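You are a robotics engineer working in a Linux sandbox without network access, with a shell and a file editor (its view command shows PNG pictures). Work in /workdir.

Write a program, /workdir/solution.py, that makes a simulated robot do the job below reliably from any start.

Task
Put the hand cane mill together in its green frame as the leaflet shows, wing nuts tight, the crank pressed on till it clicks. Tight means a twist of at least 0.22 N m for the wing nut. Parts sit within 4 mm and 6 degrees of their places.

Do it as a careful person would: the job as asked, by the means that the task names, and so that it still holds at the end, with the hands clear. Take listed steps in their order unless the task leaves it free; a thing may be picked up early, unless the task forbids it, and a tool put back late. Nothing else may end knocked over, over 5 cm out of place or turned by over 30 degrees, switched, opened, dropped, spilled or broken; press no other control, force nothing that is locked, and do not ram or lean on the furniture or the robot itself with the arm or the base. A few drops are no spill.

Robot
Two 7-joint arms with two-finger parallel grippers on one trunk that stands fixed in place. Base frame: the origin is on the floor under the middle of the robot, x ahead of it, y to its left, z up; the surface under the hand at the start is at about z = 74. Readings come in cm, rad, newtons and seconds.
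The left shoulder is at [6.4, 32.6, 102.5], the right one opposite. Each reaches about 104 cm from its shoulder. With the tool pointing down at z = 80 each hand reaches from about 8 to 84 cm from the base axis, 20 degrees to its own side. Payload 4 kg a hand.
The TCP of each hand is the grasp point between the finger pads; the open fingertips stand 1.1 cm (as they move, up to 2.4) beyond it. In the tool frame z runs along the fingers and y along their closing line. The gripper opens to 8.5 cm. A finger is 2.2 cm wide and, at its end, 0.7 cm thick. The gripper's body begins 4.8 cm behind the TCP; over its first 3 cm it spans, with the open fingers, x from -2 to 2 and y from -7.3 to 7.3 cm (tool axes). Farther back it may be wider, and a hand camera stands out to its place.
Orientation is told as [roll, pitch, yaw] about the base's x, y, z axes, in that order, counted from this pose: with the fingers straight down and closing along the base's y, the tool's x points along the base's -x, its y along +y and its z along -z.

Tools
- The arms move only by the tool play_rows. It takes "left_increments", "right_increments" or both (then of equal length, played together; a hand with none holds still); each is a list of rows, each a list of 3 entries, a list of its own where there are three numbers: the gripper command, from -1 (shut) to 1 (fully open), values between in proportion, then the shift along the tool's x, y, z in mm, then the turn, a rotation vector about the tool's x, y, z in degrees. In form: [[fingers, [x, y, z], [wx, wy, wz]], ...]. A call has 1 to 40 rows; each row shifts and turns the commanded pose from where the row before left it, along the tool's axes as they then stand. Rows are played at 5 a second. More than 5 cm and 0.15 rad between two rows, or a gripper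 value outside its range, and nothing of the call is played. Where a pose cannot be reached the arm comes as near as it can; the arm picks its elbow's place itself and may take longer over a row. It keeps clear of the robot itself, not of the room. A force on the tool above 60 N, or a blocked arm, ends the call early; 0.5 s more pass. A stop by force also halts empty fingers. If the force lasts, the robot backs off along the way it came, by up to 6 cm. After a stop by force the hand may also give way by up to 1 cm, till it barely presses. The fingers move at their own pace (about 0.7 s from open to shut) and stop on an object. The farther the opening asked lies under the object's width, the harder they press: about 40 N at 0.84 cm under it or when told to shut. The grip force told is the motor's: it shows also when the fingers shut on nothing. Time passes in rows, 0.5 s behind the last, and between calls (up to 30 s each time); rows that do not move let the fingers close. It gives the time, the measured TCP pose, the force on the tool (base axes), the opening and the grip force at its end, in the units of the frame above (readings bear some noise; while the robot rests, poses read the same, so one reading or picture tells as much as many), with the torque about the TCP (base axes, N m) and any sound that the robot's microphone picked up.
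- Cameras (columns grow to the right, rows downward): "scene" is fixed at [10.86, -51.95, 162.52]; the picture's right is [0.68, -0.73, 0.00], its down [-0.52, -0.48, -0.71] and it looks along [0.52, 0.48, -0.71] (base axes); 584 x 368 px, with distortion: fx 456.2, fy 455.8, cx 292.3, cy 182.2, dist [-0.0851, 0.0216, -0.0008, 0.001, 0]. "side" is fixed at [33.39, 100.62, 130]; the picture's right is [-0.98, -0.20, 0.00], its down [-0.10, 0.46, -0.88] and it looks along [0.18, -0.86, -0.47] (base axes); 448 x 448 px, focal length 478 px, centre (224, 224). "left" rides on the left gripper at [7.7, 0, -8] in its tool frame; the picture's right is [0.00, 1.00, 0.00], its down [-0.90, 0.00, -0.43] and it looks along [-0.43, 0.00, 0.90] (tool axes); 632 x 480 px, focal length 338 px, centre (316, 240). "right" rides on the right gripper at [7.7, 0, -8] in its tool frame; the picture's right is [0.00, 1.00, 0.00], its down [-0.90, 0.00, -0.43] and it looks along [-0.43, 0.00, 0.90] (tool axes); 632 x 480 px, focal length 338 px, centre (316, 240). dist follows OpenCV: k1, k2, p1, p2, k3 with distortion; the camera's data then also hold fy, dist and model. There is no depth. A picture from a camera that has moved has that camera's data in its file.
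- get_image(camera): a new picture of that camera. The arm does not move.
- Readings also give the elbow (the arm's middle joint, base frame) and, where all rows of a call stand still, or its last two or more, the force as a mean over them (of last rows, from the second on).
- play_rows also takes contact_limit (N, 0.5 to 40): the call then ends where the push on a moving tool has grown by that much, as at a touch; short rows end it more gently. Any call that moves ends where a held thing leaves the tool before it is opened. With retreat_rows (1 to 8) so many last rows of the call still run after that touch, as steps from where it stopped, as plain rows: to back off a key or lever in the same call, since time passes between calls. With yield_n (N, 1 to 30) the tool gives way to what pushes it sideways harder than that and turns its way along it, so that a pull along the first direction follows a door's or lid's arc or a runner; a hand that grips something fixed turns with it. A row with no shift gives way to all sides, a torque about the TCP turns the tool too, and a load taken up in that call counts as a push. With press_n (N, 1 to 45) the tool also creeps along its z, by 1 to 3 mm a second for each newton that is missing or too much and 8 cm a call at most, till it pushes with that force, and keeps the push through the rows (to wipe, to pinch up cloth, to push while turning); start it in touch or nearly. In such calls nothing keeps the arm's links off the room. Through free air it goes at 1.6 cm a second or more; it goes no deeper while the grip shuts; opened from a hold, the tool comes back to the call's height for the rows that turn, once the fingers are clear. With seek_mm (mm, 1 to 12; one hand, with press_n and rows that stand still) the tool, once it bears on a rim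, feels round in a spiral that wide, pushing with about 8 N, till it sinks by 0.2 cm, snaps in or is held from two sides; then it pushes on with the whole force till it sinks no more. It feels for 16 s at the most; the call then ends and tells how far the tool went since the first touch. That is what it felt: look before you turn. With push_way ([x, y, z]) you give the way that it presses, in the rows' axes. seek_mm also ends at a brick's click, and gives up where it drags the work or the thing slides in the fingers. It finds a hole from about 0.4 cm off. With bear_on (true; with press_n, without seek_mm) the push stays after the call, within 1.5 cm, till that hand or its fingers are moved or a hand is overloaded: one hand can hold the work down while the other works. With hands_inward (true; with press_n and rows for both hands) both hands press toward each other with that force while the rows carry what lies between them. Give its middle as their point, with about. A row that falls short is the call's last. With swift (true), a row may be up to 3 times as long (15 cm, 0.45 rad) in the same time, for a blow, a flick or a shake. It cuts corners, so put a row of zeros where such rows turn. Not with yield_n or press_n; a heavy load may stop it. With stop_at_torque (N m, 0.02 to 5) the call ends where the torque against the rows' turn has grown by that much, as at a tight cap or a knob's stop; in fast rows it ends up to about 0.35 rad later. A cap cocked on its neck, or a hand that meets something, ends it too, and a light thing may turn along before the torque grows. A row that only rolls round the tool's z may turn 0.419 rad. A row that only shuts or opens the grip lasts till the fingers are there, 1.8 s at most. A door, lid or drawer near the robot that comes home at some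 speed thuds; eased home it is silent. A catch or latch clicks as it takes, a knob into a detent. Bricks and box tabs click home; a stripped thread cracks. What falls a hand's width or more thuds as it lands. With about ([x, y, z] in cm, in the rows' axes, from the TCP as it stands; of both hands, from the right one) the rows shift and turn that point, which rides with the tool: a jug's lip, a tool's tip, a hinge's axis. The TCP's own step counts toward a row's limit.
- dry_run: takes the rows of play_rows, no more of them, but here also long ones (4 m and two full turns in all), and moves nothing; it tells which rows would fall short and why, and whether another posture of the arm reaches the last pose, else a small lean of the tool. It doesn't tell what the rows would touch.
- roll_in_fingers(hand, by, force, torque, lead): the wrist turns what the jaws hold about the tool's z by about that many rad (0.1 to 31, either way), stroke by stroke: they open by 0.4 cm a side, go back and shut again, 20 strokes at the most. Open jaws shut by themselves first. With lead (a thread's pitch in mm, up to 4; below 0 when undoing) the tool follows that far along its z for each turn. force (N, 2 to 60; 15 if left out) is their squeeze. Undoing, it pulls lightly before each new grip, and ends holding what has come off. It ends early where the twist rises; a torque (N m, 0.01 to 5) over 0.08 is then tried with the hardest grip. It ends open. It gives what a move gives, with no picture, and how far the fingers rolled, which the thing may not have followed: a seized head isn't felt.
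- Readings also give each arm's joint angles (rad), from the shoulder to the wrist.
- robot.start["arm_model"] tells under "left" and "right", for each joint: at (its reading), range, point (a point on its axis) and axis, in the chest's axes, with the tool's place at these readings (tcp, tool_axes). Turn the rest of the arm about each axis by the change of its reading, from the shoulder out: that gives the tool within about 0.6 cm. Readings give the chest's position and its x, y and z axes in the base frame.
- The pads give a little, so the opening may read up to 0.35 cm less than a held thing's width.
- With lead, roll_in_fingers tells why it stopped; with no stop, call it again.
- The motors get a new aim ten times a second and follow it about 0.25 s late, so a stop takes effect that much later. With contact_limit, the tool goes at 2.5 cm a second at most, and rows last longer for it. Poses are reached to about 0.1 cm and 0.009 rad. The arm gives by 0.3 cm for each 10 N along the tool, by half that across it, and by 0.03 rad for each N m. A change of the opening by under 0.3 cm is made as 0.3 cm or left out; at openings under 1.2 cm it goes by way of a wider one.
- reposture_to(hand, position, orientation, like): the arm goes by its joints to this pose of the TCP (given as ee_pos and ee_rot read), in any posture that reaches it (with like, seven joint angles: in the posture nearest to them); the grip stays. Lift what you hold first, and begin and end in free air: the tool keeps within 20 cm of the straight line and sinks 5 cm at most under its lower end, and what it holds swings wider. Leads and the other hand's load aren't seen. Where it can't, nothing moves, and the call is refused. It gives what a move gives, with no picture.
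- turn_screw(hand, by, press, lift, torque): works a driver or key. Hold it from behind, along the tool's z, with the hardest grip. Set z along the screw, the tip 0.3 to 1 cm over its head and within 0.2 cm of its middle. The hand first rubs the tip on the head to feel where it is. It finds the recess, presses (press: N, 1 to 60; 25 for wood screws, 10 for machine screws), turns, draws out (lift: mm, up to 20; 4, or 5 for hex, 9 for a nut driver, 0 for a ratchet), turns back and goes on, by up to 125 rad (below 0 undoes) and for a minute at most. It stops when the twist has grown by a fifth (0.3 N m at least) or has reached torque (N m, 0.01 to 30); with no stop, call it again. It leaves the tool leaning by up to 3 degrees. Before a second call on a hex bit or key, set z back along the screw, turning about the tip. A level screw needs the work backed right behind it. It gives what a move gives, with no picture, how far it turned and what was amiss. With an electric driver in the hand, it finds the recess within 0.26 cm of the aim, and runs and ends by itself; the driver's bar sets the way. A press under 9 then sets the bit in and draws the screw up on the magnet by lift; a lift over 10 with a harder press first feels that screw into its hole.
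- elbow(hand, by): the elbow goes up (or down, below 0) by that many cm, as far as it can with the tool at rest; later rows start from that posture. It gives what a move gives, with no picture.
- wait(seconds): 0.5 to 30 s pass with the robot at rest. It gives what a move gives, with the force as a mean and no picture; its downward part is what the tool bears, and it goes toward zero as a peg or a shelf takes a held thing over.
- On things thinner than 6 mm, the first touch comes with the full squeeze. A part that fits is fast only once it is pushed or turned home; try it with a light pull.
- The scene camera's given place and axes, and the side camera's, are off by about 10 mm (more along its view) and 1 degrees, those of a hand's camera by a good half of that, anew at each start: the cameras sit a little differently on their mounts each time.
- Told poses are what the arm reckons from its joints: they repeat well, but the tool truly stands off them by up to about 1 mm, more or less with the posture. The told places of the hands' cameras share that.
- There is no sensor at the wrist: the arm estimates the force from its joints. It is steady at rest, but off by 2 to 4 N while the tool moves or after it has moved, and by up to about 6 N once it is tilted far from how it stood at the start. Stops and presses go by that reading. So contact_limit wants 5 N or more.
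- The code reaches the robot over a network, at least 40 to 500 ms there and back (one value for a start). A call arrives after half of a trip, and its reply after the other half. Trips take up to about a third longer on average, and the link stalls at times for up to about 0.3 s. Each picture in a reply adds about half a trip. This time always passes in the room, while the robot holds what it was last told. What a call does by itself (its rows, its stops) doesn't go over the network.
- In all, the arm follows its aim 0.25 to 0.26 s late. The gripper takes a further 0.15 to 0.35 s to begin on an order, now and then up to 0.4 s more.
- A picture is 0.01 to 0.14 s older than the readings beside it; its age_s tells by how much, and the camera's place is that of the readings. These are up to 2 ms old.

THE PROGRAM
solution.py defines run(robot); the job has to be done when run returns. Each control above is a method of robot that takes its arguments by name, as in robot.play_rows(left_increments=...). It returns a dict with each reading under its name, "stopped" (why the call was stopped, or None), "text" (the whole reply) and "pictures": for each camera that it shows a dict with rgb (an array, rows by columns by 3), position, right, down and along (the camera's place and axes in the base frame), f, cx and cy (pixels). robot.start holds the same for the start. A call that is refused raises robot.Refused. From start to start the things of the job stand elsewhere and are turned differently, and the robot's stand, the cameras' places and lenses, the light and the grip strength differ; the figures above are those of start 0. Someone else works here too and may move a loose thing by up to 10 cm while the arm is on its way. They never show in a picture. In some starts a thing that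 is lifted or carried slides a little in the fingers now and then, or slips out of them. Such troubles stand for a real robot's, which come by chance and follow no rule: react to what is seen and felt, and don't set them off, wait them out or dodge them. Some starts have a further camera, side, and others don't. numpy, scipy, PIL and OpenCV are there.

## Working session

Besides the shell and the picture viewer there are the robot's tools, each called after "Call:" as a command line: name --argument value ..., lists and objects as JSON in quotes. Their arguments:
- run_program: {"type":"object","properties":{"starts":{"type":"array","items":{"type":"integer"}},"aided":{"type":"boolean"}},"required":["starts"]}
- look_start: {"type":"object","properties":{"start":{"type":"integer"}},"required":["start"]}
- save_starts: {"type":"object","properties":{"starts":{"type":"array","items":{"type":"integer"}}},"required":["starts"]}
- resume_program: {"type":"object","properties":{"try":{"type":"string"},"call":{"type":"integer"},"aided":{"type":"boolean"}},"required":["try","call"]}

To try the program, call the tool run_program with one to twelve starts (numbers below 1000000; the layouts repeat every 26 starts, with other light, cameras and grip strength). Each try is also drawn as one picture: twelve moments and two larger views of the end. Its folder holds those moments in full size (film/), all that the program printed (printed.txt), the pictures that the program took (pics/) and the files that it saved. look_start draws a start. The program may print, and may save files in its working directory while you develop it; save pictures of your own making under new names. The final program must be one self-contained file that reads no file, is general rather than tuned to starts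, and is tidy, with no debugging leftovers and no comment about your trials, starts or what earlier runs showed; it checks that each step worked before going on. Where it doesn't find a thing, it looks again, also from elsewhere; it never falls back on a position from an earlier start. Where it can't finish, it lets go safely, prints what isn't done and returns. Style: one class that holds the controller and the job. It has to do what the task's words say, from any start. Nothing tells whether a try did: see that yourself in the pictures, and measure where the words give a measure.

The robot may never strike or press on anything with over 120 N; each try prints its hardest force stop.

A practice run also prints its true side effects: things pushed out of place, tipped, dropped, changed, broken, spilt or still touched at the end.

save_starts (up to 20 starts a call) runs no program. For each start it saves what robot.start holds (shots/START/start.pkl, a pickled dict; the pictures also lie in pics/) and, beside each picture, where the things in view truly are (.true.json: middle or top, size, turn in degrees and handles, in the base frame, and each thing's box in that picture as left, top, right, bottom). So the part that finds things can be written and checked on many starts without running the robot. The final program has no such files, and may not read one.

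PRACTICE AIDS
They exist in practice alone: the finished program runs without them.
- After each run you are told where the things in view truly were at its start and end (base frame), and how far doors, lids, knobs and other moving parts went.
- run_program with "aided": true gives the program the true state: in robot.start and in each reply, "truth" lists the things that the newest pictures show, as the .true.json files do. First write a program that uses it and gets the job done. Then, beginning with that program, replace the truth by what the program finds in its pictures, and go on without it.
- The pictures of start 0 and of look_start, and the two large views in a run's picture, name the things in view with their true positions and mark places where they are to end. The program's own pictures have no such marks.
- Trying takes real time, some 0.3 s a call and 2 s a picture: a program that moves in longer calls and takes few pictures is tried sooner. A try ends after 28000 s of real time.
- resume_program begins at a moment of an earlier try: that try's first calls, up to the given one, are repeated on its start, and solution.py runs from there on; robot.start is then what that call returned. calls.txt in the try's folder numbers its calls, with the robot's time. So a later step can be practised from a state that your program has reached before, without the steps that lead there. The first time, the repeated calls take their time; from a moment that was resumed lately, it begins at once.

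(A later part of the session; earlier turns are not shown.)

```bash
cd /workdir; cat src/a_head.py src/g_kinds.py src/h_move.py
```

```text
"""Puts the hand cane mill together, in the order of its leaflet.

Every part has a model made of convex solids. The hand cameras are calibrated on the frame, parts are
found by fitting the edges of their models to the pictures, and the same models keep the hands clear.
Lengths are in cm, poses are 4 x 4 matrices.
"""
import contextlib
import functools
import itertools
from types import SimpleNamespace as Record

import cv2
import numpy as np
from scipy.spatial import ConvexHull
from scipy.spatial.transform import Rotation

X, Y, Z = np.eye(3)


# ---------------------------------------------------------------- poses

def pose(at=(0, 0, 0), rot=None):
    out = np.eye(4)
    out[:3, 3] = at
    if rot is not None:
        out[:3, :3] = rot
    return out


def shift(x=0.0, y=0.0, z=0.0):
    return pose((x, y, z))


def turn(axis, degrees):
    return pose(rot=Rotation.from_rotvec(np.radians(degrees) * np.asarray(axis, float)).as_matrix())


def twist(v):
    """The pose for a shift and a rotation vector."""
    return pose(v[:3], Rotation.from_rotvec(v[3:6]).as_matrix())


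def untwist(T):
    return np.r_[T[:3, 3], Rotation.from_matrix(T[:3, :3]).as_rotvec()]


def inv(T):
    return pose(-T[:3, :3].T @ T[:3, 3], T[:3, :3].T)


def place(T, points):
    return np.asarray(points) @ T[:3, :3].T + T[:3, 3]


def moved(T, by):
    """T shifted along the base's axes."""
    return pose(by) @ T


def apart(A, B):
    """Distance and angle (degrees) between two poses."""
    v = untwist(inv(A) @ B)
    return np.linalg.norm(v[:3]), np.degrees(np.linalg.norm(v[3:]))


def unlike(A, B):
    """One measure for how far two poses differ; 20 degrees count as a centimetre."""
    return np.dot(apart(A, B), (1, 0.05))


def between(A, B, share):
    v = untwist(inv(A) @ B)
    return A @ twist(v * share)


def azimuth(v):
    return np.degrees(np.arctan2(v[1], v[0]))


def level_change(A, B, point):
    """The shift of a point and the turn about the vertical that lead from the pose A to B."""
    R = B[:3, :3] @ A[:3, :3].T
    return pose(place(B, point)) @ turn(Z, azimuth((R[0, 0] + R[1, 1], R[1, 0] - R[0, 1]))) @ pose(-place(A, point))


def unit(v):
    return v / np.maximum(np.linalg.norm(v, axis=-1, keepdims=True), 1e-9)


# ---------------------------------------------------------------- the things, their grips and their places

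UPRIGHT, HALF_TURN = np.eye(4), turn(Z, 180)
SLACK, RELEASE = 1.2, 0.7


def make_lie(model, rest, period=360, height=None, tilts=(0,)):
    """A way to lie on the table. It looks the same after turning by the period, and may be put down at the tilts."""
    def lowered(T):
        corners = place(T, model.corners)
        middle = (corners.min(0) + corners.max(0)) / 2
        return shift(-middle[0], -middle[1], height or -corners[:, 2].min()) @ T

    return Record(pose=lowered(rest), period=period, tilted=[lowered(turn(X, tilt) @ rest) for tilt in tilts])


def make_kinds():
    """All kinds of things, the large ones first.

    A lie is (rest, period, height, tilts). Twins are the turns that leave a thing as it is. A pinch is
    (a point between the pads, their closing line, their opening, how far the tips pass the point, its cost);
    the hand may stand at any multiple of the swing about that line.
    """
    def kind(name, model, lies, twins=(), pinches=(), count=1, wobble=0.004, swing=15):
        return Record(name=name, model=model, lies=[make_lie(model, *lie) for lie in lies], twins=[UPRIGHT, *twins],
                      pinches=pinches, count=count, wobble=wobble, swing=swing, grasps=None)

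    def roller(name, long):
        return kind(name, roller_model(long), [(UPRIGHT, 360, 3.53, ()), (turn(X, 2.3), 360, None, ())],
                    [turn(Y, angle) for angle in (-30, -15, 15, 30)],
                    [((0, y, 0), X, 4.36, 1.0, 0.3 * abs(y - 0.8)) for y in (-0.7, 0.8, 2.0)]
                    + [((0, 5.81, 0), X, 1.18, 0.6, 8)])

    def block(name, height, grooves):
        lies = [(UPRIGHT, 180), (turn(X, 90), 360 // grooves), (turn(Y, 90), 360 // grooves), (turn(X, 180), 180)]
        pinches = [((0, 0, height - 0.6), Y, 2.1, depth, cost) for depth, cost in ((0.6, 0), (0.25, 0.3))]
        pinches += [((0, 0, z), axis, width, depth, cost) for z in (height / 2, 0.8)
                    for axis, width, depth, cost in ((Y, 2.1, 0.55, 0.6), (X, 3.0, 0.55, 0.6), (X, 3.0, 0.05, 1.0))]
        flips = [shift(z=height) @ turn(axis, 180) for axis in (X, Y)] * (grooves - 1)
        return kind(name, block_model(height, grooves), lies[:5 - grooves], [HALF_TURN, *flips], pinches, 2)

    kinds = [
        kind("frame", frame_model(), [(UPRIGHT,)]), kind("leaflet", leaflet_model(), [(UPRIGHT,)]),
        roller("long roller", True), roller("short roller", False), kind("roller rest", rest_model(), [(UPRIGHT, 180)]),
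        kind("juice pan", pan_model(), [(UPRIGHT, 180), (turn(X, 90),), (turn(X, 180), 180)], [HALF_TURN],
             [((6.41, 0, 2.0), X, 0.14, 0.9, 0), ((0, 4.11, 2.0), Y, 0.14, 0.9, 0)]),
        kind("pulp strainer", strainer_model(), [(UPRIGHT, 180), (turn(X, 180), 180, None, ())], [HALF_TURN],
             [((5.955, 0, 2.0), X, 0.15, 0.55, 0)]
             + [((x, 4.01, z), Y, 0.84, 0.5, 1.5) for x in (0, 3, -3) for z in (0.8, 1.1)]),
        kind("gear guard", guard_model(), [(UPRIGHT,), (turn(X, 90),), (turn(X, -91),), (turn(Y, 90),), (turn(Y, -90),)], [],
             [((0, 1.35, 9.9), X, 0.42, 1.0, 0.3), ((0, -1.0, 10.0), X, 6.18, 1.0, 0), ((0, -1.0, 7.0), X, 6.18, 0.7, 0.5),
              ((0, -0.06, 10.4), Y, 4.07, 0.8, 1.2)]
             + [((x, -1.3, z), X, 0.28, 0.7, 4) for x in (2.95, -2.95) for z in (3, 7)]),
        kind("top bridge", bridge_model(), [(UPRIGHT, 180), (turn(X, 180), 180, None, ())], [HALF_TURN],
             [((0, 0, 1.8), X, 1.04, 0.7, 0), ((0, 0, 0.5), X, 5.38, 0.3, 0.8), ((0, 0, 1.8), Y, 4.24, 0.7, 1.0)]),
        kind("feed chute", chute_model(), [(UPRIGHT,), (turn(X, 180),)], [],
             [((-1.3, 0, 1.2), Y, 5.92, 0.8, 0), ((-1.3, 0, 1.2), Y, 5.92, 0.35, 0.3)]
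             + [((-1.3, y, 1.3), Y, 0.21, 0.6, 0.8) for y in (2.855, -2.855)]
             + [((0, y, 1.45), X, 5.66, 0.6, 1.2) for y in (2.855, -2.855)]),
        kind("crank", crank_model(), [(UPRIGHT,), (turn(X, 180),)], [],
             [((0, -0.5, 0), X, 2.4, 0.8, 0), ((0, -0.25, 0), X, 2.4, 0.6, 0.2), ((3.2, -2.05, 0), Y, 0.6, 0.7, 1.0),
              ((8.5, -5, 0), X, 2.34, 0.8, 1.5)]),
        block("tall block", 4.68, 2), block("short block", 3.22, 1),
        kind("wing nut", nut_model(),
             [(turn(X, 101) @ turn(Z, roll),) for roll in (11, -11)]
             + [(UPRIGHT, 180, None, (0, 35, -35)), (turn(X, 180), 180)], [HALF_TURN],
             [((0, 0, 1.7), Y, 0.3, 0.3, 0)]
             + [((0, 0, 1.5), place(turn(Z, roll), X), 3.4, 0.32, 0.3) for roll in (11, -11)],
             count=2, wobble=0.01, swing=5)]
    return {kind.name: kind for kind in kinds}


def make_steps():
    """The leaflet's steps: a part, its seats in the frame, and the way in, as shifts from the seat.

    Drops are heights above the seat from which the part may be left to slide home, or is screwed home.
    """
    def step(name, at, *entry, turns=(UPRIGHT,), drops=(0,)):
        return Record(name=name, seats=[pose(at) @ T for T in turns], entry=np.array(entry, float), drops=drops)

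    sides = (5.6, -5.6)
    return [step("juice pan", (-1.2, 0, 0.9), (0, 0, 17), (0, 0, 1.0)),
            step("pulp strainer", (-1.2, 0, 3.07), (-9, 0, 10), (-7.5, 0, 2.2), (0, 0, 1.4)),
            step("short roller", (0, 0, 8.41), (0, 0, 10), (0, 0, 2.6)),
            *[step("tall block", (0, y, 8.41), (0, 0, 10.5), (0, 0, 8.3)) for y in sides],
            step("long roller", (0, 0, 13.09), (0, 0, 5.5), (0, 0, 2.6)),
            *[step("short block", (0, y, 13.09), (0, 0, 5.8), (0, 0, 3.6), drops=(0, 1.0)) for y in sides],
            step("gear guard", (0, 9.0, 5.02), (0, 4, 4), (0, 0, 2.3)),
            step("top bridge", (0, 0, 16.4), (0, 0, 3.6), (0, 0, 2.4)),
            *[step("wing nut", (*stud, 17.2), (0, 0, 2.5), (0, 0, 1.7), drops=(0.8,)) for stud in STUDS],
            step("feed chute", (-5.73, 0, 9.9), (-3, 0, 4), (0, 0, 1.9)),
            step("crank", (0, -7.9, 13.09), (0, -5, 0), (0, -1.9, 0), turns=[turn(Y, angle) for angle in range(0, 360, 15)])]


def grasps_of(kind):
    """All ways to hold a kind of thing: the tool in the thing's axes, the opening and a cost."""
    if kind.grasps is None:
        found = {}
        for pinch, angle, flip in itertools.product(kind.pinches, range(0, 360, kind.swing), (0, 180)):
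            at, axis, width, depth, cost = pinch
            aim = pose(at, np.c_[np.cross(axis, -Z), axis, -Z]) @ turn(Y, angle) @ turn(Z, flip)
            for less in np.arange(0, max(depth, 0.1), 0.2):
                tool = aim @ shift(z=depth - less - fingertip(width))
                if all(gap(hand_model(round(width + more, 2)).whole, tool @ shift(z=-back), kind.model, UPRIGHT, 0.2) > least
                       for more, back, least in ((0.1, 0, 0.02), (SLACK, 0, 0.1), (SLACK, 1.5, 0.1), (SLACK, 3, 0.1))):
                    found.update({tuple((twin @ tool).round(2).ravel() + 0.0):
                                  Record(tool=twin @ tool, width=width, give=0.5, cost=cost + less) for twin in kind.twins})
                    break
        kind.grasps = list(found.values())
    return kind.grasps


def rough_grasps(thing, level):
    """Ways to pinch a thing across its middle from every side, as it lies. It may turn as the fingers shut."""
    model, grasps = thing.kind.model, []
    points = place(thing.pose, model.probes)
    middle = points.mean(0)
    lowest = max(level + 0.12, points[:, 2].min() + 0.12, middle[2] - 0.8)
    for heading, aside in itertools.product(range(0, 180, 15), (0, 0.7, -0.7)):
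        axes = pose(middle) @ turn(Z, heading) @ shift(x=aside)
        x, y, _ = place(inv(axes), points).T
        span = y[np.abs(x) < 1.5]
        width = round(float(np.ptp(span)), 1)
        for lean, flip in itertools.product(range(-50, 51, 10), (0, 180)) if width + SLACK < FULL_OPEN else ():
            aim = axes @ shift(y=span.min() + width / 2) @ DOWN @ turn(Y, lean) @ turn(Z, flip)
            tool = aim @ shift(z=0.4 - fingertip(width))
            tool = inv(thing.pose) @ moved(tool, (lowest - place(tool, hand_model(width).fingers.corners)[:, 2].min()) * Z)
            if gap(hand_model(round(width + SLACK, 1)).whole, tool, model, UPRIGHT, 0.2) > 0.1:
                from_below = 12 * max(tool[2, 2] - 0.3, 0)
                cost = 0.03 * abs(lean) + 0.5 * width + 3 * abs(aside) + from_below
                grasps.append(Record(tool=tool, width=width, give=width, cost=cost))
    return grasps


def cheapest_chain(costs, ends):
    """The cheapest way to hand a thing on from stop 0 to one of the ends.

    costs[stop, hold] is what a hold costs at a stop. Returns its cost and its legs as (from, hold, to).
    """
    arrive, layers = np.r_[0, np.full(len(costs) - 1, np.inf)], []
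    for _ in range(4):
        taking = arrive[:, None] + costs
        putting = taking.min(0) + costs + 2.5
        arrive = putting.min(1)
        layers.append((taking.argmin(0), putting.argmin(1), arrive))
    total, depth, stop = min((layer[2][end], depth, end) for depth, layer in enumerate(layers) for end in ends)
    legs = []
    for sources, holds, _ in layers[depth::-1]:
        legs.insert(0, (sources[holds[stop]], holds[stop], stop))
        stop = legs[0][0]
    return total, legs


def usual_way_up(kind, T):
    """Of the poses that look like T, the one that is most like a lie."""
    for _ in range(6):
        T = max((T @ twin for twin in kind.twins), key=lambda T: max(lie.pose[2, :3] @ T[2, :3] for lie in kind.lies))
    return T


def lies_like(thing):
    """The lies that are like the thing's present one."""
    likeness = [max(lie.pose[2, :3] @ (thing.pose @ twin)[2, :3] for twin in thing.kind.twins) for lie in thing.kind.lies]
    return [lie for lie, alike in zip(thing.kind.lies, likeness) if alike > max(likeness) - 0.1]


# ---------------------------------------------------------------- the robot at work

LIFT = np.array([(0, 0, 2.0)])
PERCHES = (0, 1.2, 3.2, 17.2)   # heights of the table, the base plate, the strainer and the bridge
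SURE, VERY_SURE = 0.45, 0.6
PATIENCE, HOPELESS = 12, 25
PITCH, NUT_OPENING, TIGHT = 0.1, 4.4, 0.5
EMPTY, SKIM = 0.08, 0.06


class MillAssembler:
    """Controls the robot and does the job. A step that goes wrong raises a RuntimeError and is tried again."""

    def __init__(self, robot):
        self.robot, self.troubles = robot, (RuntimeError, ValueError, robot.Refused)
        chest = pose(robot.start["chest position"], np.transpose(robot.start["chest axes"]))
        self.arms = [make_arm(name, robot.start["arm_model"][name], chest) for name in ("left", "right")]
        self.kinds = make_kinds()
        self.things, self.frame, self.level = [], None, 74.0
        self.clicked, self.stop, self.setbacks, self.aim = False, None, [], None
        self.take_readings(robot.start)

    # ------------------------------------------------------------ moving

    def call(self, name, **arguments):
        reply = getattr(self.robot, name)(**arguments)
        self.take_readings(reply)
        return reply

    def take_readings(self, reply):
        for arm in self.arms:
            if arm.name + "_ee_pos" in reply:
                rot = Rotation.from_euler("xyz", reply[arm.name + "_ee_rot"]).as_matrix()
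                self.set_tool(arm, pose(reply[arm.name + "_ee_pos"], rot) @ DOWN)
                arm.width, arm.torque = reply[arm.name + "_gripper_width"], np.array(reply[arm.name + "_wrist_torque"])
                arm.joints = np.array(reply[arm.name + "_joint angles"])
                arm.wound = -arm.side * np.degrees(arm.joints[6])
        self.clicked |= any(sound in str(reply.get("heard")) for sound in ("click", "snap"))

    @staticmethod
    def set_tool(arm, T):
        arm.at = T
        if arm.held:
            arm.held.pose = T @ inv(arm.grip.tool)

    def play(self, arm, poses, **options):
        """Takes the tool through the poses; tells whether nothing stopped it."""
        rows = rows_for(arm.at, poses, arm.opening)
        for first in range(0, len(rows), 40):
            reply = self.call("play_rows", **{arm.name + "_increments": rows[first:first + 40]}, **options)
            if reply["stopped"]:
                self.stop = reply["stopped"].split(";")[0]
                return False
            if "out of reach" in reply["text"] and unlike(arm.at, poses[:first + 40][-1]) > 0.3:
                raise RuntimeError("the arm is at the end of its reach")
        return True

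    def glide(self, arm, *poses):
        """Moves straight from pose to pose, through free air."""
        if not self.play(arm, through([arm.at, *poses])):
            raise RuntimeError(self.stop)

    def feel(self, arm, *poses, force=7, pace=0.5):
        """Moves straight from pose to pose till it touches; tells whether it touched nothing."""
        return self.play(arm, through([arm.at, *poses], pace), contact_limit=force)

    def press(self, arm, poses, way, force):
        """Takes the tool through the poses while it pushes one way with a force."""
        return self.play(arm, poses, press_n=force, push_way=(way @ arm.at[:3, :3]).tolist())

    def set_fingers(self, arm, opening):
        if opening != arm.opening:
            arm.opening = opening
            self.play(arm, [arm.at])

    def others(self, *things):
        return [other for other in self.things if all(other is not thing for thing in things)]

    def room(self, T, width, held=None, grip=None, apart_from=None, enough=1.5):
        """How far a hand at T, and what it holds, stay from the table and from the other things."""
        bodies = [(hand_model(round(width, 1)).whole, T)] + ([(held.kind.model, T @ inv(grip))] if held else [])
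        for model, at in bodies:
            enough = min(enough, place(at, model.corners)[:, 2].min() - self.level)
            for thing in self.others(held, apart_from):
                enough = gap(model, at, thing.kind.model, thing.pose, enough) if enough > 0 else enough
        return enough

    def freedom(self, thing, T, enough):
        """How far a thing at the pose T stays from all others; below zero it would cut into one."""
        return min(gap(thing.kind.model, T, other.kind.model, other.pose, enough) for other in self.others(thing))

    def room_for(self, arm, T):
        if arm.held:
            return self.room(T, arm.grip.width, arm.held, arm.grip.tool)
        return self.room(T, arm.opening)

    def routes(self, arm, target):
        """Clear ways to the target within the arm's reach, the short ones first."""
        ends = [(T, self.room_for(arm, T)) for T in (arm.at, target)]

        def clear(T):
            needs = [0.7 * room - 0.05 + 0.12 * max(np.dot(apart(T, end), (1, 0.1)) - 3, 0) for end, room in ends]
            return self.room_for(arm, T) >= min(1.4, *needs)

        def leaving(T, back, height):
            stations = [T] + [backed(arm, T, back)] * bool(back)
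            rise = height - stations[-1][2, 3]
            return stations + [drawn_in(arm, moved(stations[-1], rise * Z))] * int(rise > 1)

        top = max(arm.at[2, 3], target[2, 3])
        for back, height in itertools.product((0, 8), (0, *top + np.array([0, 3, 6, 10, 15, 20, 26]))):
            first, last = (leaving(T, back, height) for T, _ in ends)
            ways = [sweep(first[-1], last[-1], winding) for winding in (0, 1, -1)]
            for way in sorted(ways, key=lambda way: (unwinds(arm, first[-1:] + way), len(way)))[:2]:
                path = through(first) + way + through(last[::-1])
                if not reaches(arm, path[len(path) > 1:]).all() or not all(clear(T) for T in path[::4] + path):
                    break
                yield path

    def follow_route(self, arm, target):
        """Goes to the target by a route that the arm's joints allow; tells whether there was one."""
        for path in itertools.islice(self.routes(arm, target), 4):
            rows = rows_for(arm.at, path[::-(len(path) // 30 + 1)][::-1], arm.opening)
            if "short" not in self.robot.dry_run(**{arm.name + "_increments": rows})["text"]:
                if not self.play(arm, path):
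                    raise RuntimeError(self.stop)
                return True
        return False

    def reposture(self, arm, T):
        self.call("reposture_to", hand=arm.name, position=T[:3, 3].tolist(), like=posture_for(arm, T).tolist(),
                  orientation=Rotation.from_matrix((T @ DOWN)[:3, :3]).as_euler("xyz").tolist())

    def travel(self, arm, target):
        """Takes the hand to the target, with the other one out of the way."""
        for other in self.arms:
            if other is not arm and not other.parked:
                self.park(other)
                if not other.parked:
                    raise RuntimeError("the other hand can't get out of the way")
        twisted = arm.joints[1] < 0 and abs(arm.joints[0]) > 1.5
        arm.parked = False
        if twisted or not self.follow_route(arm, target):
            self.park(arm)
            arm.parked = False
            if not self.follow_route(arm, target):
                raise RuntimeError("there is no clear way for the hand")

    def park(self, arm):
        """Takes the hand up and to its side, by way of other poses if need be, and the arm into its usual posture."""
        T = moved(leaning(15, -20 * arm.side, 0), (56, -52 * arm.side, self.level + 28))
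        above = np.r_[np.clip(arm.at[0, 3], 48, 70), arm.at[1, 3], self.level + 30]
        plumb = leaning(0, azimuth(arm.at[:3, 1]) + 90, 0)[:3, :3]
        ways = [pose(T[:3, 3] + 6 * Z, arm.at[:3, :3]), pose(above, plumb),
                pose(T[:3, 3] + 12 * arm.side * Y + 6 * Z, plumb)]
        while not self.follow_route(arm, T) and ways:
            self.follow_route(arm, drawn_in(arm, ways.pop(0)))
        if arm.at[2, 3] > self.level + 26 and np.abs(arm.joints - posture_for(arm, T)).max() > 1.2:
            with contextlib.suppress(self.robot.Refused):
                self.reposture(arm, T)
        arm.parked = apart(arm.at, T)[0] < 20
```

```bash
cd /workdir; cat src/i_sight.py
```

```text
    # ------------------------------------------------------------ seeing

    def look(self, arm):
        picture = self.call("get_image", camera=arm.name)["pictures"][arm.name]
        axes = Rotation.from_matrix(np.transpose([picture["right"], picture["down"], picture["along"]]))
        self.set_tool(arm, pose(picture["position"], axes.as_matrix()) @ inv(MOUNT))
        return make_view(picture["rgb"], picture["f"], (picture["cx"], picture["cy"]), tool=arm.at,
                         camera=arm.at @ arm.mount, fingers=hand_model(round(max(arm.width, 0), 1)).fingers)

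    def look_from(self, arm, T):
        self.travel(arm, T)
        return self.look(arm)

    def blockers(self, view, thing):
        """What may hide a thing in a picture."""
        back = inv(view.camera)
        things = [(other.kind.model, back @ other.pose, 0.03) for other in self.others(thing)]
        return [(view.fingers, back @ view.tool, 0.1)] + things

    @staticmethod
    def cover(view, things):
        """The pixels that show the fingers or any of the things."""
        back = inv(view.camera)
        bodies = [(view.fingers, view.tool)] + [(thing.kind.model, thing.pose) for thing in things]
        return grown(np.max([silhouette(view, model, back @ T) for model, T in bodies], axis=0), 3) > 0

    def unexplained(self, view, thing):
        """The picture without the edges that other things account for, and without dense texture."""
        known = np.zeros_like(view.edges)
        for model, T, _ in self.blockers(view, thing)[1:]:
            seen = visible(model, inv(T)[:3, 3])
            seen = seen[in_picture(view, place(T, model.points[seen]))]
            a, b = (pixels_of(view, place(T, model.points[seen] + half * model.steps[seen])) for half in (-0.5, 0.5))
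            for start, end, (du, dv) in zip(a.round().astype(int).tolist(), b.round().astype(int).tolist(), unit(b - a)):
                cv2.line(known, start, end, (dv * dv - du * du, -2 * du * dv), 5)
        strength = np.linalg.norm(view.edges, axis=2)
        texture = cv2.medianBlur(np.uint8((1000 * strength).clip(0, 255)), 21) / 1000
        new = ((known * view.edges).sum(2) <= 0.7 * strength) & (strength > 2 * texture)
        return Record(**{**vars(view), "edges": view.edges * new[..., None]})

    def refit(self, thing, T, views, axes, sigmas, radii):
        """The pose near T that suits the pictures best, and the share of the edges that they bear out.

        The sigmas tell how far the thing may be shifted along the axes and turned about them.
        """
        sights = [(view, inv(view.camera) @ axes, self.blockers(view, thing)) for view in views]
        base = inv(axes) @ T
        x, lengths = fit_edges(lambda x: [(view, thing.kind.model, seen @ twist(x) @ base, blockers)
                                          for view, seen, blockers in sights], sigmas, radii)
        matched, length = lengths.sum(1)
        return Record(pose=axes @ twist(x) @ base, lengths=lengths, matched=matched, support=matched / (length + 60))

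    def on_table(self, thing, T):
        corners = place(T, thing.kind.model.corners)[:, :2] - self.frame.pose[:2, 3]
        return not thing.kind.pinches or ((corners > TABLE[0]) & (corners < TABLE[1])).all()

    def shortlist(self, thing, poses, count):
        """The first few of the poses that lie on the table and differ from each other."""
        near, picked = 2.5 * search_step(thing.kind.model), []
        for T in poses:
            if self.on_table(thing, T) and all(d > near or a > 20 for d, a in (apart(T, other) for other in picked)):
                picked.append(T)
                if len(picked) == count:
                    break
        return picked

    def best_match(self, thing, views, area, lies, known=(), count=4):
        """The best of the known poses and of those that a search of the table turns up.

        It has to show edges of its own. Of the lies that suit one place, the one that explains more edges is preferred.
        """
        kind, bare = thing.kind, [self.unexplained(view, thing) for view in views]
        under = "roller rest" if "roller" in kind.name else None
        covers = [self.cover(view, [other for other in self.others(thing) if other.kind.name != under]) for view in views]
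        found = [T for lie in lies
                 for T in self.shortlist(thing, search(bare, covers, kind.model, [lie], area, self.level), count)]
        matches = [Record(pose=thing.pose, support=0, matched=0)]
        for T, pictures in [(T, views) for T in known] + [(T, bare) for T in found]:
            middle = place(T, kind.model.middle)
            seeing = [k for k, view in enumerate(views) if in_picture(view, place(inv(view.camera), middle), -10)]
            if seeing:
                nearest = min(np.linalg.norm(views[k].camera[:3, 3] - middle) for k in seeing)
                sigmas = [1, 1, 0.3 if self.near_seat(thing, T) else 0.03, kind.wobble, kind.wobble, 0.2]
                radii = (7, 4) if nearest > max(26, 7 * kind.model.radius) else (14, 7, 4)
                near = self.refit(thing, T, [pictures[k] for k in seeing], pose(middle), sigmas, radii)
                match, own = (self.refit(thing, near.pose, [source[k] for k in seeing], pose(middle), sigmas, (3,))
                              for source in (views, bare))
                apparent = views[0].focal * kind.model.radius / nearest
                if own.support > 0.25 and own.matched > 1.5 * apparent and self.on_table(thing, match.pose):
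                    matches.append(match)
        spot = place(max(matches, key=lambda match: match.support).pose, kind.model.middle)
        rivals = [match for match in matches if np.linalg.norm(place(match.pose, kind.model.middle) - spot) < 2]
        return max(rivals, key=lambda match: match.support ** 3 * match.matched)

    def tumbled_match(self, thing, views, area, known):
        """The best pose of a thing that may lie anyhow: on other things, against them, or tilted from a known pose."""
        def height_of(T):
            return place(T, model.corners)[:, 2].min() - self.level

        model, bare = thing.kind.model, [self.unexplained(view, thing) for view in views]
        covers = [self.cover(view, [other for other in self.things if other.kind.name == "leaflet"]) for view in views]
        lies = [make_lie(model, turn(Y, -np.degrees(np.arccos(up[2]))) @ turn(Z, -azimuth(up))) for up in sphere(80)]
        found = [T for height in PERCHES
                 for T in self.shortlist(thing, search(bare, covers, model, lies, area, self.level + height), 8)]
        found += [pose(place(T, model.middle), (turn(Z, yaw) @ T @ turn(axis, tilt))[:3, :3]) @ pose(-model.middle)
                  for T, yaw, axis, tilt in itertools.product(known, (0, 180), (X, Y, Z), (-45, -20, 20, 45))]
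        matches = [self.refit(thing, T, bare, pose(place(T, model.middle)), [1] * 3 + [0.2] * 3, (12, 9, 7, 4, 3))
                   for T in found]
        matches = [match for match in matches if match.support > 0.35 and self.on_table(thing, match.pose)
                   and abs(min(self.freedom(thing, match.pose, 1), height_of(match.pose))) < 0.25 + 0.05 * model.radius]
        if not matches:
            return Record(pose=thing.pose, support=0)
        T = usual_way_up(thing.kind, max(matches, key=lambda match: match.support).pose)
        T = moved(T, -height_of(T) * Z) if height_of(T) < 0.25 else T
        return self.refit(thing, T, views, pose(place(T, model.middle)), [0.2, 0.2, 0.01] + [0.02] * 3, (4, 3))

    @staticmethod
    def near_seat(thing, T):
        return any(apart(T, seat)[0] < 3 for seat in thing.seats)

    def calibrate(self, arm, views):
        """Finds the camera's true place on the hand, from pictures of the frame and of the finger pads."""
        pads, start = pads_model(), self.frame.pose

        def scene(x):
            back, frame = inv(MOUNT @ twist(x[:6])), start @ twist(x[6:])
            entries = [(view, self.frame.kind.model, back @ inv(view.tool) @ frame, [(view.fingers, back, 0.15)])
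                       for view in views]
            return entries + [(view, pads, back, []) for view in views[:3] * with_pads]

        x = np.r_[untwist(inv(MOUNT) @ arm.mount), np.zeros(6)]
        for with_pads, radii in ((False, (24, 16, 12, 8, 5)), (True, (12, 8, 5, 3))):
            x, lengths = fit_edges(scene, [0.7] * 3 + [0.012] * 3 + [1, 1, 0.5, 0.001, 0.001, 0.05], radii, x)
        if lengths[0].sum() < SURE * lengths[1].sum():
            raise RuntimeError("the frame isn't seen well")
        arm.mount, self.frame.pose = MOUNT @ twist(x[:6]), start @ twist(x[6:])
        for view in views:
            view.camera = view.tool @ arm.mount

    def find_frame(self, aside):
        """Finds the frame and calibrates both cameras on it; returns pictures of the whole table."""
        def overhead(arm, x, y):
            return looking(leaning(25, 0, 0), (x - aside, aside - y * arm.side, self.level), 38)

        for arm in self.arms:
            self.reposture(arm, overhead(arm, 46 + aside, 38))
            arm.parked = True
        self.frame = Record(kind=self.kinds["frame"], pose=shift(x=100), fitted=True, seats=[])
        views, places = [], []
        for arm in self.arms:
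            own = [self.look(arm)] + [self.look_from(arm, overhead(arm, x, y)) for x, y in ((76, 40), (76, 12), (50, 8))]
            if not places:
                area = square((65, 0), 40 if aside else 22)
                self.frame.pose = self.best_match(self.frame, own[2:], area, self.frame.kind.lies).pose
                self.things = [self.frame]
            middle = place(self.frame.pose, 9 * Z)
            for lean, toward, roll in ((55, 20, 0), (25, 30, 90), (25, 10, -90)):
                own.append(self.look_from(arm, looking(leaning(lean, toward * arm.side, roll * arm.side), middle, 29)))
            self.calibrate(arm, own)
            views, places = views + own, places + [self.frame.pose]
        self.frame.pose = between(*places, 0.5)
        self.level = self.frame.pose[2, 3]
        return views

    def survey(self):
        """Finds everything on the table."""
        for aside in (0, 4, -4):
            try:
                views = self.find_frame(aside)
                break
            except self.troubles as trouble:
                self.report(trouble)
                self.stand_clear()
                self.things = []
        else:
            raise LookupError("the frame can't be found")
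        for kind in list(self.kinds.values())[1:]:
            for _ in range(kind.count):
                thing = Record(kind=kind, pose=shift(x=100), fitted=False, source=None, seats=[], searches=0)
                lies = kind.lies[:2 if kind.name == "wing nut" else 1]
                match = self.best_match(thing, views, self.frame.pose[:2, 3] + TABLE, lies, count=8)
                thing.pose, thing.seen = match.pose, match.support > SURE
                self.things.append(thing)
        for a, b in itertools.combinations(self.things, 2):
            if a.kind is not b.kind and a.kind.name.split()[-1] == b.kind.name.split()[-1]:
                self.tell_apart((a, b), views)
        for thing in self.things:
            if thing.kind.pinches and not thing.seen:
                try:
                    self.find_again(thing)
                except (LookupError, *self.troubles) as trouble:
                    self.report(trouble)

    def match_near(self, thing, views):
        """The best pose of a thing near its known place."""
        known = [thing.pose, *thing.seats * self.near_seat(thing, thing.pose)]
        area = square(place(thing.pose, thing.kind.model.middle), 2.5)
        return self.best_match(thing, views, area, lies_like(thing), known, 3)

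    def tell_apart(self, pair, views):
        """Exchanges two things that look alike if the pictures bear that out better."""
        outcomes, poses = [], [thing.pose for thing in pair]
        for order in (poses, poses[::-1]):
            pair[0].pose, pair[1].pose = order
            outcomes.append([self.match_near(thing, views) for thing in pair])
        for thing, match in zip(pair, max(outcomes, key=lambda matches: sum(match.support for match in matches))):
            thing.pose, thing.seen = match.pose, match.support > SURE

    def check_place(self, thing, view):
        """Looks for a thing near its known place; tells whether the picture bears it out."""
        match = self.match_near(thing, [view])
        if match.support > SURE:
            thing.pose = min((match.pose @ twin for twin in thing.kind.twins), key=lambda T: apart(T, thing.pose)[1])
        return match.support > SURE

    def follow_stands(self, views):
        """Follows the leaflet and the roller rest if a falling part has pushed them."""
        for thing in self.others(self.frame):
            if not thing.kind.pinches:
                axes = pose(place(thing.pose, thing.kind.model.middle))
                steady = self.refit(thing, thing.pose, views, axes, [0.1] * 3 + [0.004] * 3, (5, 3))
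                match = self.refit(thing, thing.pose, views, axes, [1, 1, 0.03, 0.004, 0.004, 0.1], (24, 14, 7, 4, 3))
                if match.support > SURE and gain(match, steady) > 0.14:
                    thing.pose = match.pose

    def viewpoints(self, arm, spot):
        """Clear poses within reach from which the camera sees a spot of the table from different sides."""
        bearing = azimuth(spot - arm.shoulder)
        for roll in (0, 70, -70):
            poses = (looking(leaning(lean, bearing, roll), spot, distance) for lean in (25, 40, 55) for distance in (29, 35))
            clear = (T for T in poses if reaches(arm, [T])[0] and self.room(T, FULL_OPEN, enough=4) >= 4)
            yield from itertools.islice(clear, 1)

    def find_again(self, thing):
        """Searches for a thing that isn't where it was: first round that place, then all over the table.

        If the finds keep coming to nothing, the search goes on till it has a very sure one or has been everywhere.
        """
        middle = thing.kind.model.middle
        known = [T for T in (thing.pose, thing.source, *thing.seats) if T is not None]
        last = place(thing.pose, middle)
        seat = [place(T, middle) for T in thing.seats[:1] if np.linalg.norm((place(T, middle) - last)[:2]) < 10]
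        grid = place(shift(*self.frame.pose[:3, 3]), box((-26, -3, 20), (-50, -25, 0, 25, 50), (0,)))
        thing.searches += 1
        best = Record(support=0)
        for spot in [last, *seat, *sorted(grid, key=lambda spot: np.linalg.norm(spot - last)), last]:
            arm, views = self.arms[int(spot[1] < 0)], []
            for T in self.viewpoints(arm, spot):
                self.travel(arm, T)
                self.set_fingers(arm, FULL_OPEN)
                views.append(self.look(arm))
            if len(views) > 1:
                self.follow_stands(views)
                near = [T for T in known if np.linalg.norm(place(T, middle) - spot) < 8]
                match = self.best_match(thing, views, square(spot, 26), thing.kind.lies, near, 6)
                if match.support < VERY_SURE:
                    tumbled = self.tumbled_match(thing, views, square(spot, 15), [match.pose] * bool(match.support))
                    match = tumbled if tumbled.support > max(match.support, SURE) + 0.05 else match
                best = max(best, match, key=lambda match: match.support)
                if best.support > (SURE if thing.searches % 4 else VERY_SURE):
                    break
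        if best.support <= SURE:
            raise LookupError(f"the {thing.kind.name} can't be found")
        thing.pose, thing.seen = best.pose, True

    def confirm(self, thing, T, view, axes, doubt, sigmas, guesses):
        """A thing's pose in a picture: close to T, unless a looser fit or one from the guesses is clearly better."""
        radii = (8, 5, 3) if doubt > 0.03 else (4, 3)
        best = steady = self.refit(thing, T, [view], axes, doubt * np.repeat((1, 0.13), 3), radii)
        for guess in [T, *guesses]:
            match = self.refit(thing, guess, [view], axes, sigmas, (14, 7, 4, 3))
            if gain(match, steady) > 0.14 and match.support > best.support:
                best = match
            if guess is T and best.support > 0.62:
                break
        return best

    def check_grip(self, arm, view):
        """Measures how the held thing sits in the fingers."""
        thing, grip, axes = arm.held, arm.grip, view.tool @ shift(z=1.5)
        slides = [-0.4 * Z, -0.9 * Z, 0.6 * axes[:3, 0], -0.6 * axes[:3, 0]]
        swung = [axes @ turn(Y, angle) @ inv(axes) @ thing.pose for angle in (-12, 12, -25, 25)]
        guesses = [moved(thing.pose, by) for by in slides] + [moved(T, -down * Z) for T in swung for down in (0, 0.5)]
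        plumb = axes @ turn(Y, np.degrees(np.arctan2(-axes[2, 0], -axes[2, 2])))
        match = self.confirm(thing, thing.pose, view, plumb, grip.doubt, [0.15, 0.06, 0.4, 0.02, 0.07, 0.03], guesses)
        if match.support < (0.25 if thing.kind.name == "wing nut" else 0.35):
            raise RuntimeError(f"the {thing.kind.name} isn't seen in the fingers")
        thing.pose, grip.tool, grip.doubt = match.pose, inv(match.pose) @ view.tool, 0.015
        if unlike(grip.tool, grip.planned.tool) > 0.7:
            grip.planned = Record(tool=grip.tool, width=grip.width, give=0.5, cost=0)

    def drift(self, view, near):
        """How far the frame stands off its known pose in this picture, most exactly near a point."""
        match = self.refit(self.frame, self.frame.pose, [view], pose(near), [0.12] * 3 + [0.003] * 3, (7, 4, 3))
        return match.pose @ inv(self.frame.pose)
```

```bash
cd /workdir; cat src/j_plan.py src/l_job.py src/z_run.py
```

```text
    # ------------------------------------------------------------ planning

    def drawbacks(self, thing, spots):
        """How much the things round each spot of the table would hinder a hand that takes a thing there."""
        columns = (spots[:, None] + np.outer((0.3, 3, 6), Z)).reshape(-1, 3)
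        free = np.min([distance(other.kind.model, place(inv(other.pose), columns)).reshape(-1, 3).min(1)
                       for other in self.others(thing)], axis=0) - thing.kind.model.radius
        return 4 * (7 - free).clip(0) + 40 * (1.5 - free).clip(0, 1)

    def free_spots(self, thing):
        """Free places on the table to put a thing down: near where it is, and where one hand or both work well."""
        grid = box(np.arange(38, 82, 3), np.arange(-51, 52, 3), (self.level,))
        grid = grid[np.abs(grid[:, 1] - self.frame.pose[1, 3]) < TABLE[1, 1] - 12]
        drawbacks = self.drawbacks(thing, grid)
        wishes = [thing.pose[:2, 3], (46, -14), (46, 14), (58, -32), (58, 32)]
        return grid[list({np.argmin(np.linalg.norm(grid[:, :2] - wish, axis=1) + drawbacks) for wish in wishes})]

    def way_up(self, thing):
        """Shifts that take a thing up from where it lies, and out from under what stands close by."""
        def room(aside):
            way = [moved(thing.pose, aside + up * Z) for up in (0.6, 2, 4, 6)]
            return min(self.freedom(thing, T, 0.7) for T in way) - 0.15 * aside.any()

        if room(0 * X) > self.freedom(thing, thing.pose, 0.7) - 0.1:
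            return LIFT
        aside = max([0 * X] + [1.5 * place(turn(Z, heading), X) for heading in range(0, 360, 45)], key=room)
        return aside + np.outer((2, 0.6), Z) if aside.any() else LIFT

    def stops_for(self, thing, step):
        """Where a thing is now, its seats, and places to put it down for a new grip."""
        def stop(rest, entry=LIFT, cost=0, seat=False, left_at=None):
            T = rest if left_at is None else left_at
            path = [moved(rest if seat else T, by) for by in entry] + [T]
            return Record(rest=rest, pose=T, path=path, cost=cost, seat=seat)

        frame, kind = self.frame.pose, thing.kind
        entry = step.entry @ frame[:3, :3].T
        way = unit(entry[-1])
        seats = [stop(T, entry, drop, True, moved(T, drop * way))
                 for seat in step.seats for twin in kind.twins for T in [frame @ seat @ twin] for drop in step.drops]
        rests = [stop(T @ lie.pose, cost=0.01 * apart(T, thing.pose)[0] + 0.2 * bool(k), left_at=T @ tilted)
                 for spot in self.free_spots(thing) for k, lie in enumerate(kind.lies) for tilted in lie.tilted
                 for T in (pose(spot) @ turn(Z, yaw) for yaw in range(0, lie.period, 30))]
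        if thing.source is not None:
            rests.append(stop(thing.source, cost=0.5))
        here, off = stop(thing.pose, self.way_up(thing)), (usual_way_up(kind, thing.pose) - seats[0].rest)[:3, 3]
        if np.linalg.norm(np.cross(off, way)) < 1 and -0.5 < off @ way < entry[-1] @ way:
            here = stop(thing.pose, entry - (off @ way) * way, seat=True)
        return [here] + seats + rests, range(1, len(seats) + 1)

    def ill_luck(self, arm, tools):
        """A cost for tool poses like those at which this step has gone wrong before."""
        return sum(3 * (np.linalg.norm((tools - failed)[..., :3, :] * (4, 4, 4, 1), axis=(-2, -1)) < 1.5)
                   for other, failed in self.setbacks if other is arm)

    def hold_costs(self, stops, grasps, step):
        """What each grasp by each arm costs at each stop, judged by reach and by the room above the table."""
        grips, widths = np.array([grasp.tool for grasp in grasps]), np.array([grasp.width for grasp in grasps])
        tools, hovers = (np.array([stop.path[k] for stop in stops])[:, None] @ grips for k in (-1, 0))
        lean = np.degrees(np.arccos(-tools[..., 2, 2].clip(-1, 1)))
        possible = lean < 70
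        for width in set(widths):
            corners = hand_model(round(width, 1)).whole.corners
            corners = corners[ConvexHull(corners).vertices]
            rows = tools[:, widths == width, 2]
            possible[:, widths == width] &= (rows[..., :3] @ corners.T).min(-1) + rows[..., 3] > self.level + 0.08
        seated, awkward = [stop.seat for stop in stops], 0.012 * lean
        if step.name == "wing nut":
            possible[seated] &= (grips[:, 2, 2] < -0.999) & (widths < 1)
        if step.name == "crank":    # the wrist bears a sideways push best when the hand points a little forward
            awkward[seated] += 12 * np.abs(tools[seated, :, 0, 2] - 0.3)
        costs = np.full((len(stops), 2, len(grasps)), np.inf)
        for k, arm in enumerate(self.arms):
            costs[:, k][possible] = np.maximum(*(postures(arm, T[possible])[1].min(1) for T in (tools, hovers)))
            costs[:, k] += self.ill_luck(arm, tools)
        costs += (awkward + np.add.outer([stop.cost for stop in stops], [0.5 * grasp.cost for grasp in grasps]))[:, None]
        return costs.reshape(len(stops), -1)

    def crowding(self, thing, stop, arm, grasp):
        """The cost of what stands in the hand's way at a stop."""
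        tool = stop.pose @ grasp.tool
        opening = grasp.width + (RELEASE if stop.seat else SLACK)
        way_in = through([T @ grasp.tool for T in stop.path], 1.5) + [stop.path[0] @ grasp.tool]
        way_out = [tool] + [backed(arm, tool, back) for back in (2, 4, 6.5, 9)]
        if not reaches(arm, way_in + way_out).all():
            return np.inf
        room = 1.0
        for T, width in [(T, opening) for T in way_out] + [(T, grasp.width) for T in way_in]:
            room = self.room(T, width, apart_from=thing, enough=room) if room > 0.05 else room
        if room <= 0.05:
            return np.inf
        hidden = self.hidden(thing, stop.pose, (tool @ MOUNT)[:3, 3])
        return 0.25 * (1 - room) / (room + 0.1) + 5 * hidden ** 3

    def hidden(self, thing, T, eye):
        """The share of a thing's edges at the pose T that other things hide from the eye."""
        model = thing.kind.model
        points = place(T, model.points[visible(model, place(inv(T), eye))[::3]])
        return np.any([hides(other.kind.model, place(inv(other.pose), points), place(inv(other.pose), eye))
                       for other in self.others(thing)], axis=0).mean()

    def plan(self, thing, step):
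        """The next leg of a thing's way to its seat, if there is one: the arm, its grasp and both ends."""
        stops, ends = self.stops_for(thing, step)
        holder = self.holder()
        grasps = grasps_of(thing.kind) + ([holder.grip.planned] if holder else [])
        holds = list(itertools.product(self.arms, grasps))
        costs = self.hold_costs(stops, grasps, step)
        checked = np.zeros(costs.shape, bool)
        if holder:
            costs[0] = [0 if arm is holder and grasp is holder.grip.planned else np.inf for arm, grasp in holds]
            checked[0] = True
        while True:
            total, legs = cheapest_chain(costs, ends)
            if total > HOPELESS:
                return None
            unchecked = [(stop, hold) for start, hold, end in legs for stop in (start, end) if not checked[stop, hold]]
            if not unchecked:
                arm, grasp = holds[legs[0][1]]
                return Record(arm=arm, grasp=grasp, start=stops[0], stop=stops[legs[0][2]])
            for stop, hold in sorted(set(unchecked)):
                costs[stop, hold] += self.crowding(thing, stops[stop], *holds[hold])
                checked[stop, hold] = True
                if costs[stop, hold] == np.inf:
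                    break

    def plan_rough(self, thing, step):
        """Any grip that takes a thing up from where it lies, if there is one."""
        here, grasps = self.stops_for(thing, step)[0][0], grasps_of(thing.kind) + rough_grasps(thing, self.level)
        here.seat = False
        holds = list(itertools.product(self.arms, grasps))
        costs = self.hold_costs([here], grasps, step)[0]
        least, best = HOPELESS, None
        for cost, (arm, grasp) in sorted(zip(costs, holds), key=lambda entry: entry[0]):
            if cost < least and (cost := cost + self.crowding(thing, here, arm, grasp)) < least:
                least, best = cost, Record(arm=arm, grasp=grasp, start=here)
        return best

    # ------------------------------------------------------------ the job

    def advance(self, thing, step):
        """Takes a part one leg further; tells whether it is in its place now."""
        if not thing.seen:
            self.find_again(thing)
            fast = {"wing nut": False, "crank": self.clicked}.get(step.name, True)
            if fast and min(unlike(thing.pose, seat) for seat in thing.seats) < 0.4 + 0.3 * self.clicked:
                return True
        leg = self.plan(thing, step) if not self.holder() or self.holder().held is thing else None
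        if not leg:
            if not self.holder():
                self.pluck(thing, step)
            if self.holder():
                self.set_aside(self.holder())
            return False
        arm = leg.arm
        self.aim = arm, (leg.stop if arm.held else leg.start).pose @ leg.grasp.tool
        if arm.held is not thing:
            if not self.take(thing, leg):
                return False
            if not (leg.start.seat and step.name == "wing nut"):
                self.lift(arm, leg.start)
                self.check_grip(arm, self.look(arm))
                return False
        elif leg.stop.seat:
            self.insert(arm, leg.stop)
        else:
            self.put_down(arm, leg.stop)
            return False
        if step.name == "wing nut":
            self.screw_down(arm, leg.stop)
        if step.name == "crank":
            self.press_on(arm, leg.stop)
        arm.way_out = []
        self.let_go(arm, max(arm.opening, arm.grip.width + RELEASE))
        if not self.sits(arm, thing, leg.stop.rest):
            raise RuntimeError(f"the {thing.kind.name} doesn't sit right")
        return True

    def holder(self):
        return next((arm for arm in self.arms if arm.held), None)

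    def recover(self):
        """Gets the hands out of the frame after something went wrong, and finds out whether one still holds a part."""
        self.call("wait", seconds=1)
        for arm in self.arms:
            way_out, arm.way_out = arm.way_out, []
            if arm.held and arm.width < EMPTY:
                lost, arm.held = arm.held, None
                lost.pose = shift(*place(lost.pose, lost.kind.model.middle)[:2], self.level) @ lost.kind.lies[0].pose
                lost.seen, way_out = False, way_out or [drawn_in(arm, moved(arm.at, 5 * Z))]
            if way_out:
                self.feel(arm, *way_out, force=20)
        if self.holder():
            try:
                self.check_grip(self.holder(), self.look(self.holder()))
            except RuntimeError:
                self.set_aside(self.holder())

    def fit(self, step):
        """Does one step of the leaflet."""
        loose = [thing for thing in self.things if thing.kind.name == step.name and not thing.fitted]
        thing = min(loose, key=lambda thing: np.linalg.norm((thing.pose - self.frame.pose @ step.seats[0])[:3, 3]))
        thing.seats = [self.frame.pose @ seat @ twin for seat in step.seats for twin in thing.kind.twins]
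        if step.name == "wing nut":
            thing.seats += [thing.seats[0] @ turn(Z, yaw) @ shift(z=0.4) for yaw in range(0, 180, 20)]
        failures, upset, self.setbacks = 0, False, []
        for _ in range(40):
            try:
                if upset:
                    upset = False
                    self.recover()
                if self.advance(thing, step):
                    thing.fitted = True
                    return
            except self.troubles as trouble:
                self.report(trouble)
                self.setbacks += [self.aim] * bool(self.aim)
                failures, upset, self.aim = failures + 1, True, None
                if failures > PATIENCE:
                    break
        raise LookupError(f"the {step.name} isn't in its place")

    @staticmethod
    def report(trouble):
        print(f"trouble: {trouble}")

    def stand_clear(self):
        """Puts down whatever is still held and takes both hands away."""
        for arm in sorted(self.arms, key=lambda arm: arm.parked):
            try:
                if arm.held:
                    self.recover()
                if arm.held:
                    self.set_aside(arm)
                self.park(arm)
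            except self.troubles as trouble:
                self.report(trouble)

    def work(self):
        steps = make_steps()
        try:
            self.survey()
            while steps:
                self.fit(steps[0])
                steps.pop(0)
            print("the mill is put together")
        except (LookupError, *self.troubles) as trouble:
            print(f"{trouble}; not fitted: {', '.join(step.name for step in steps)}")
        self.stand_clear()


def run(robot):
    MillAssembler(robot).work()
```

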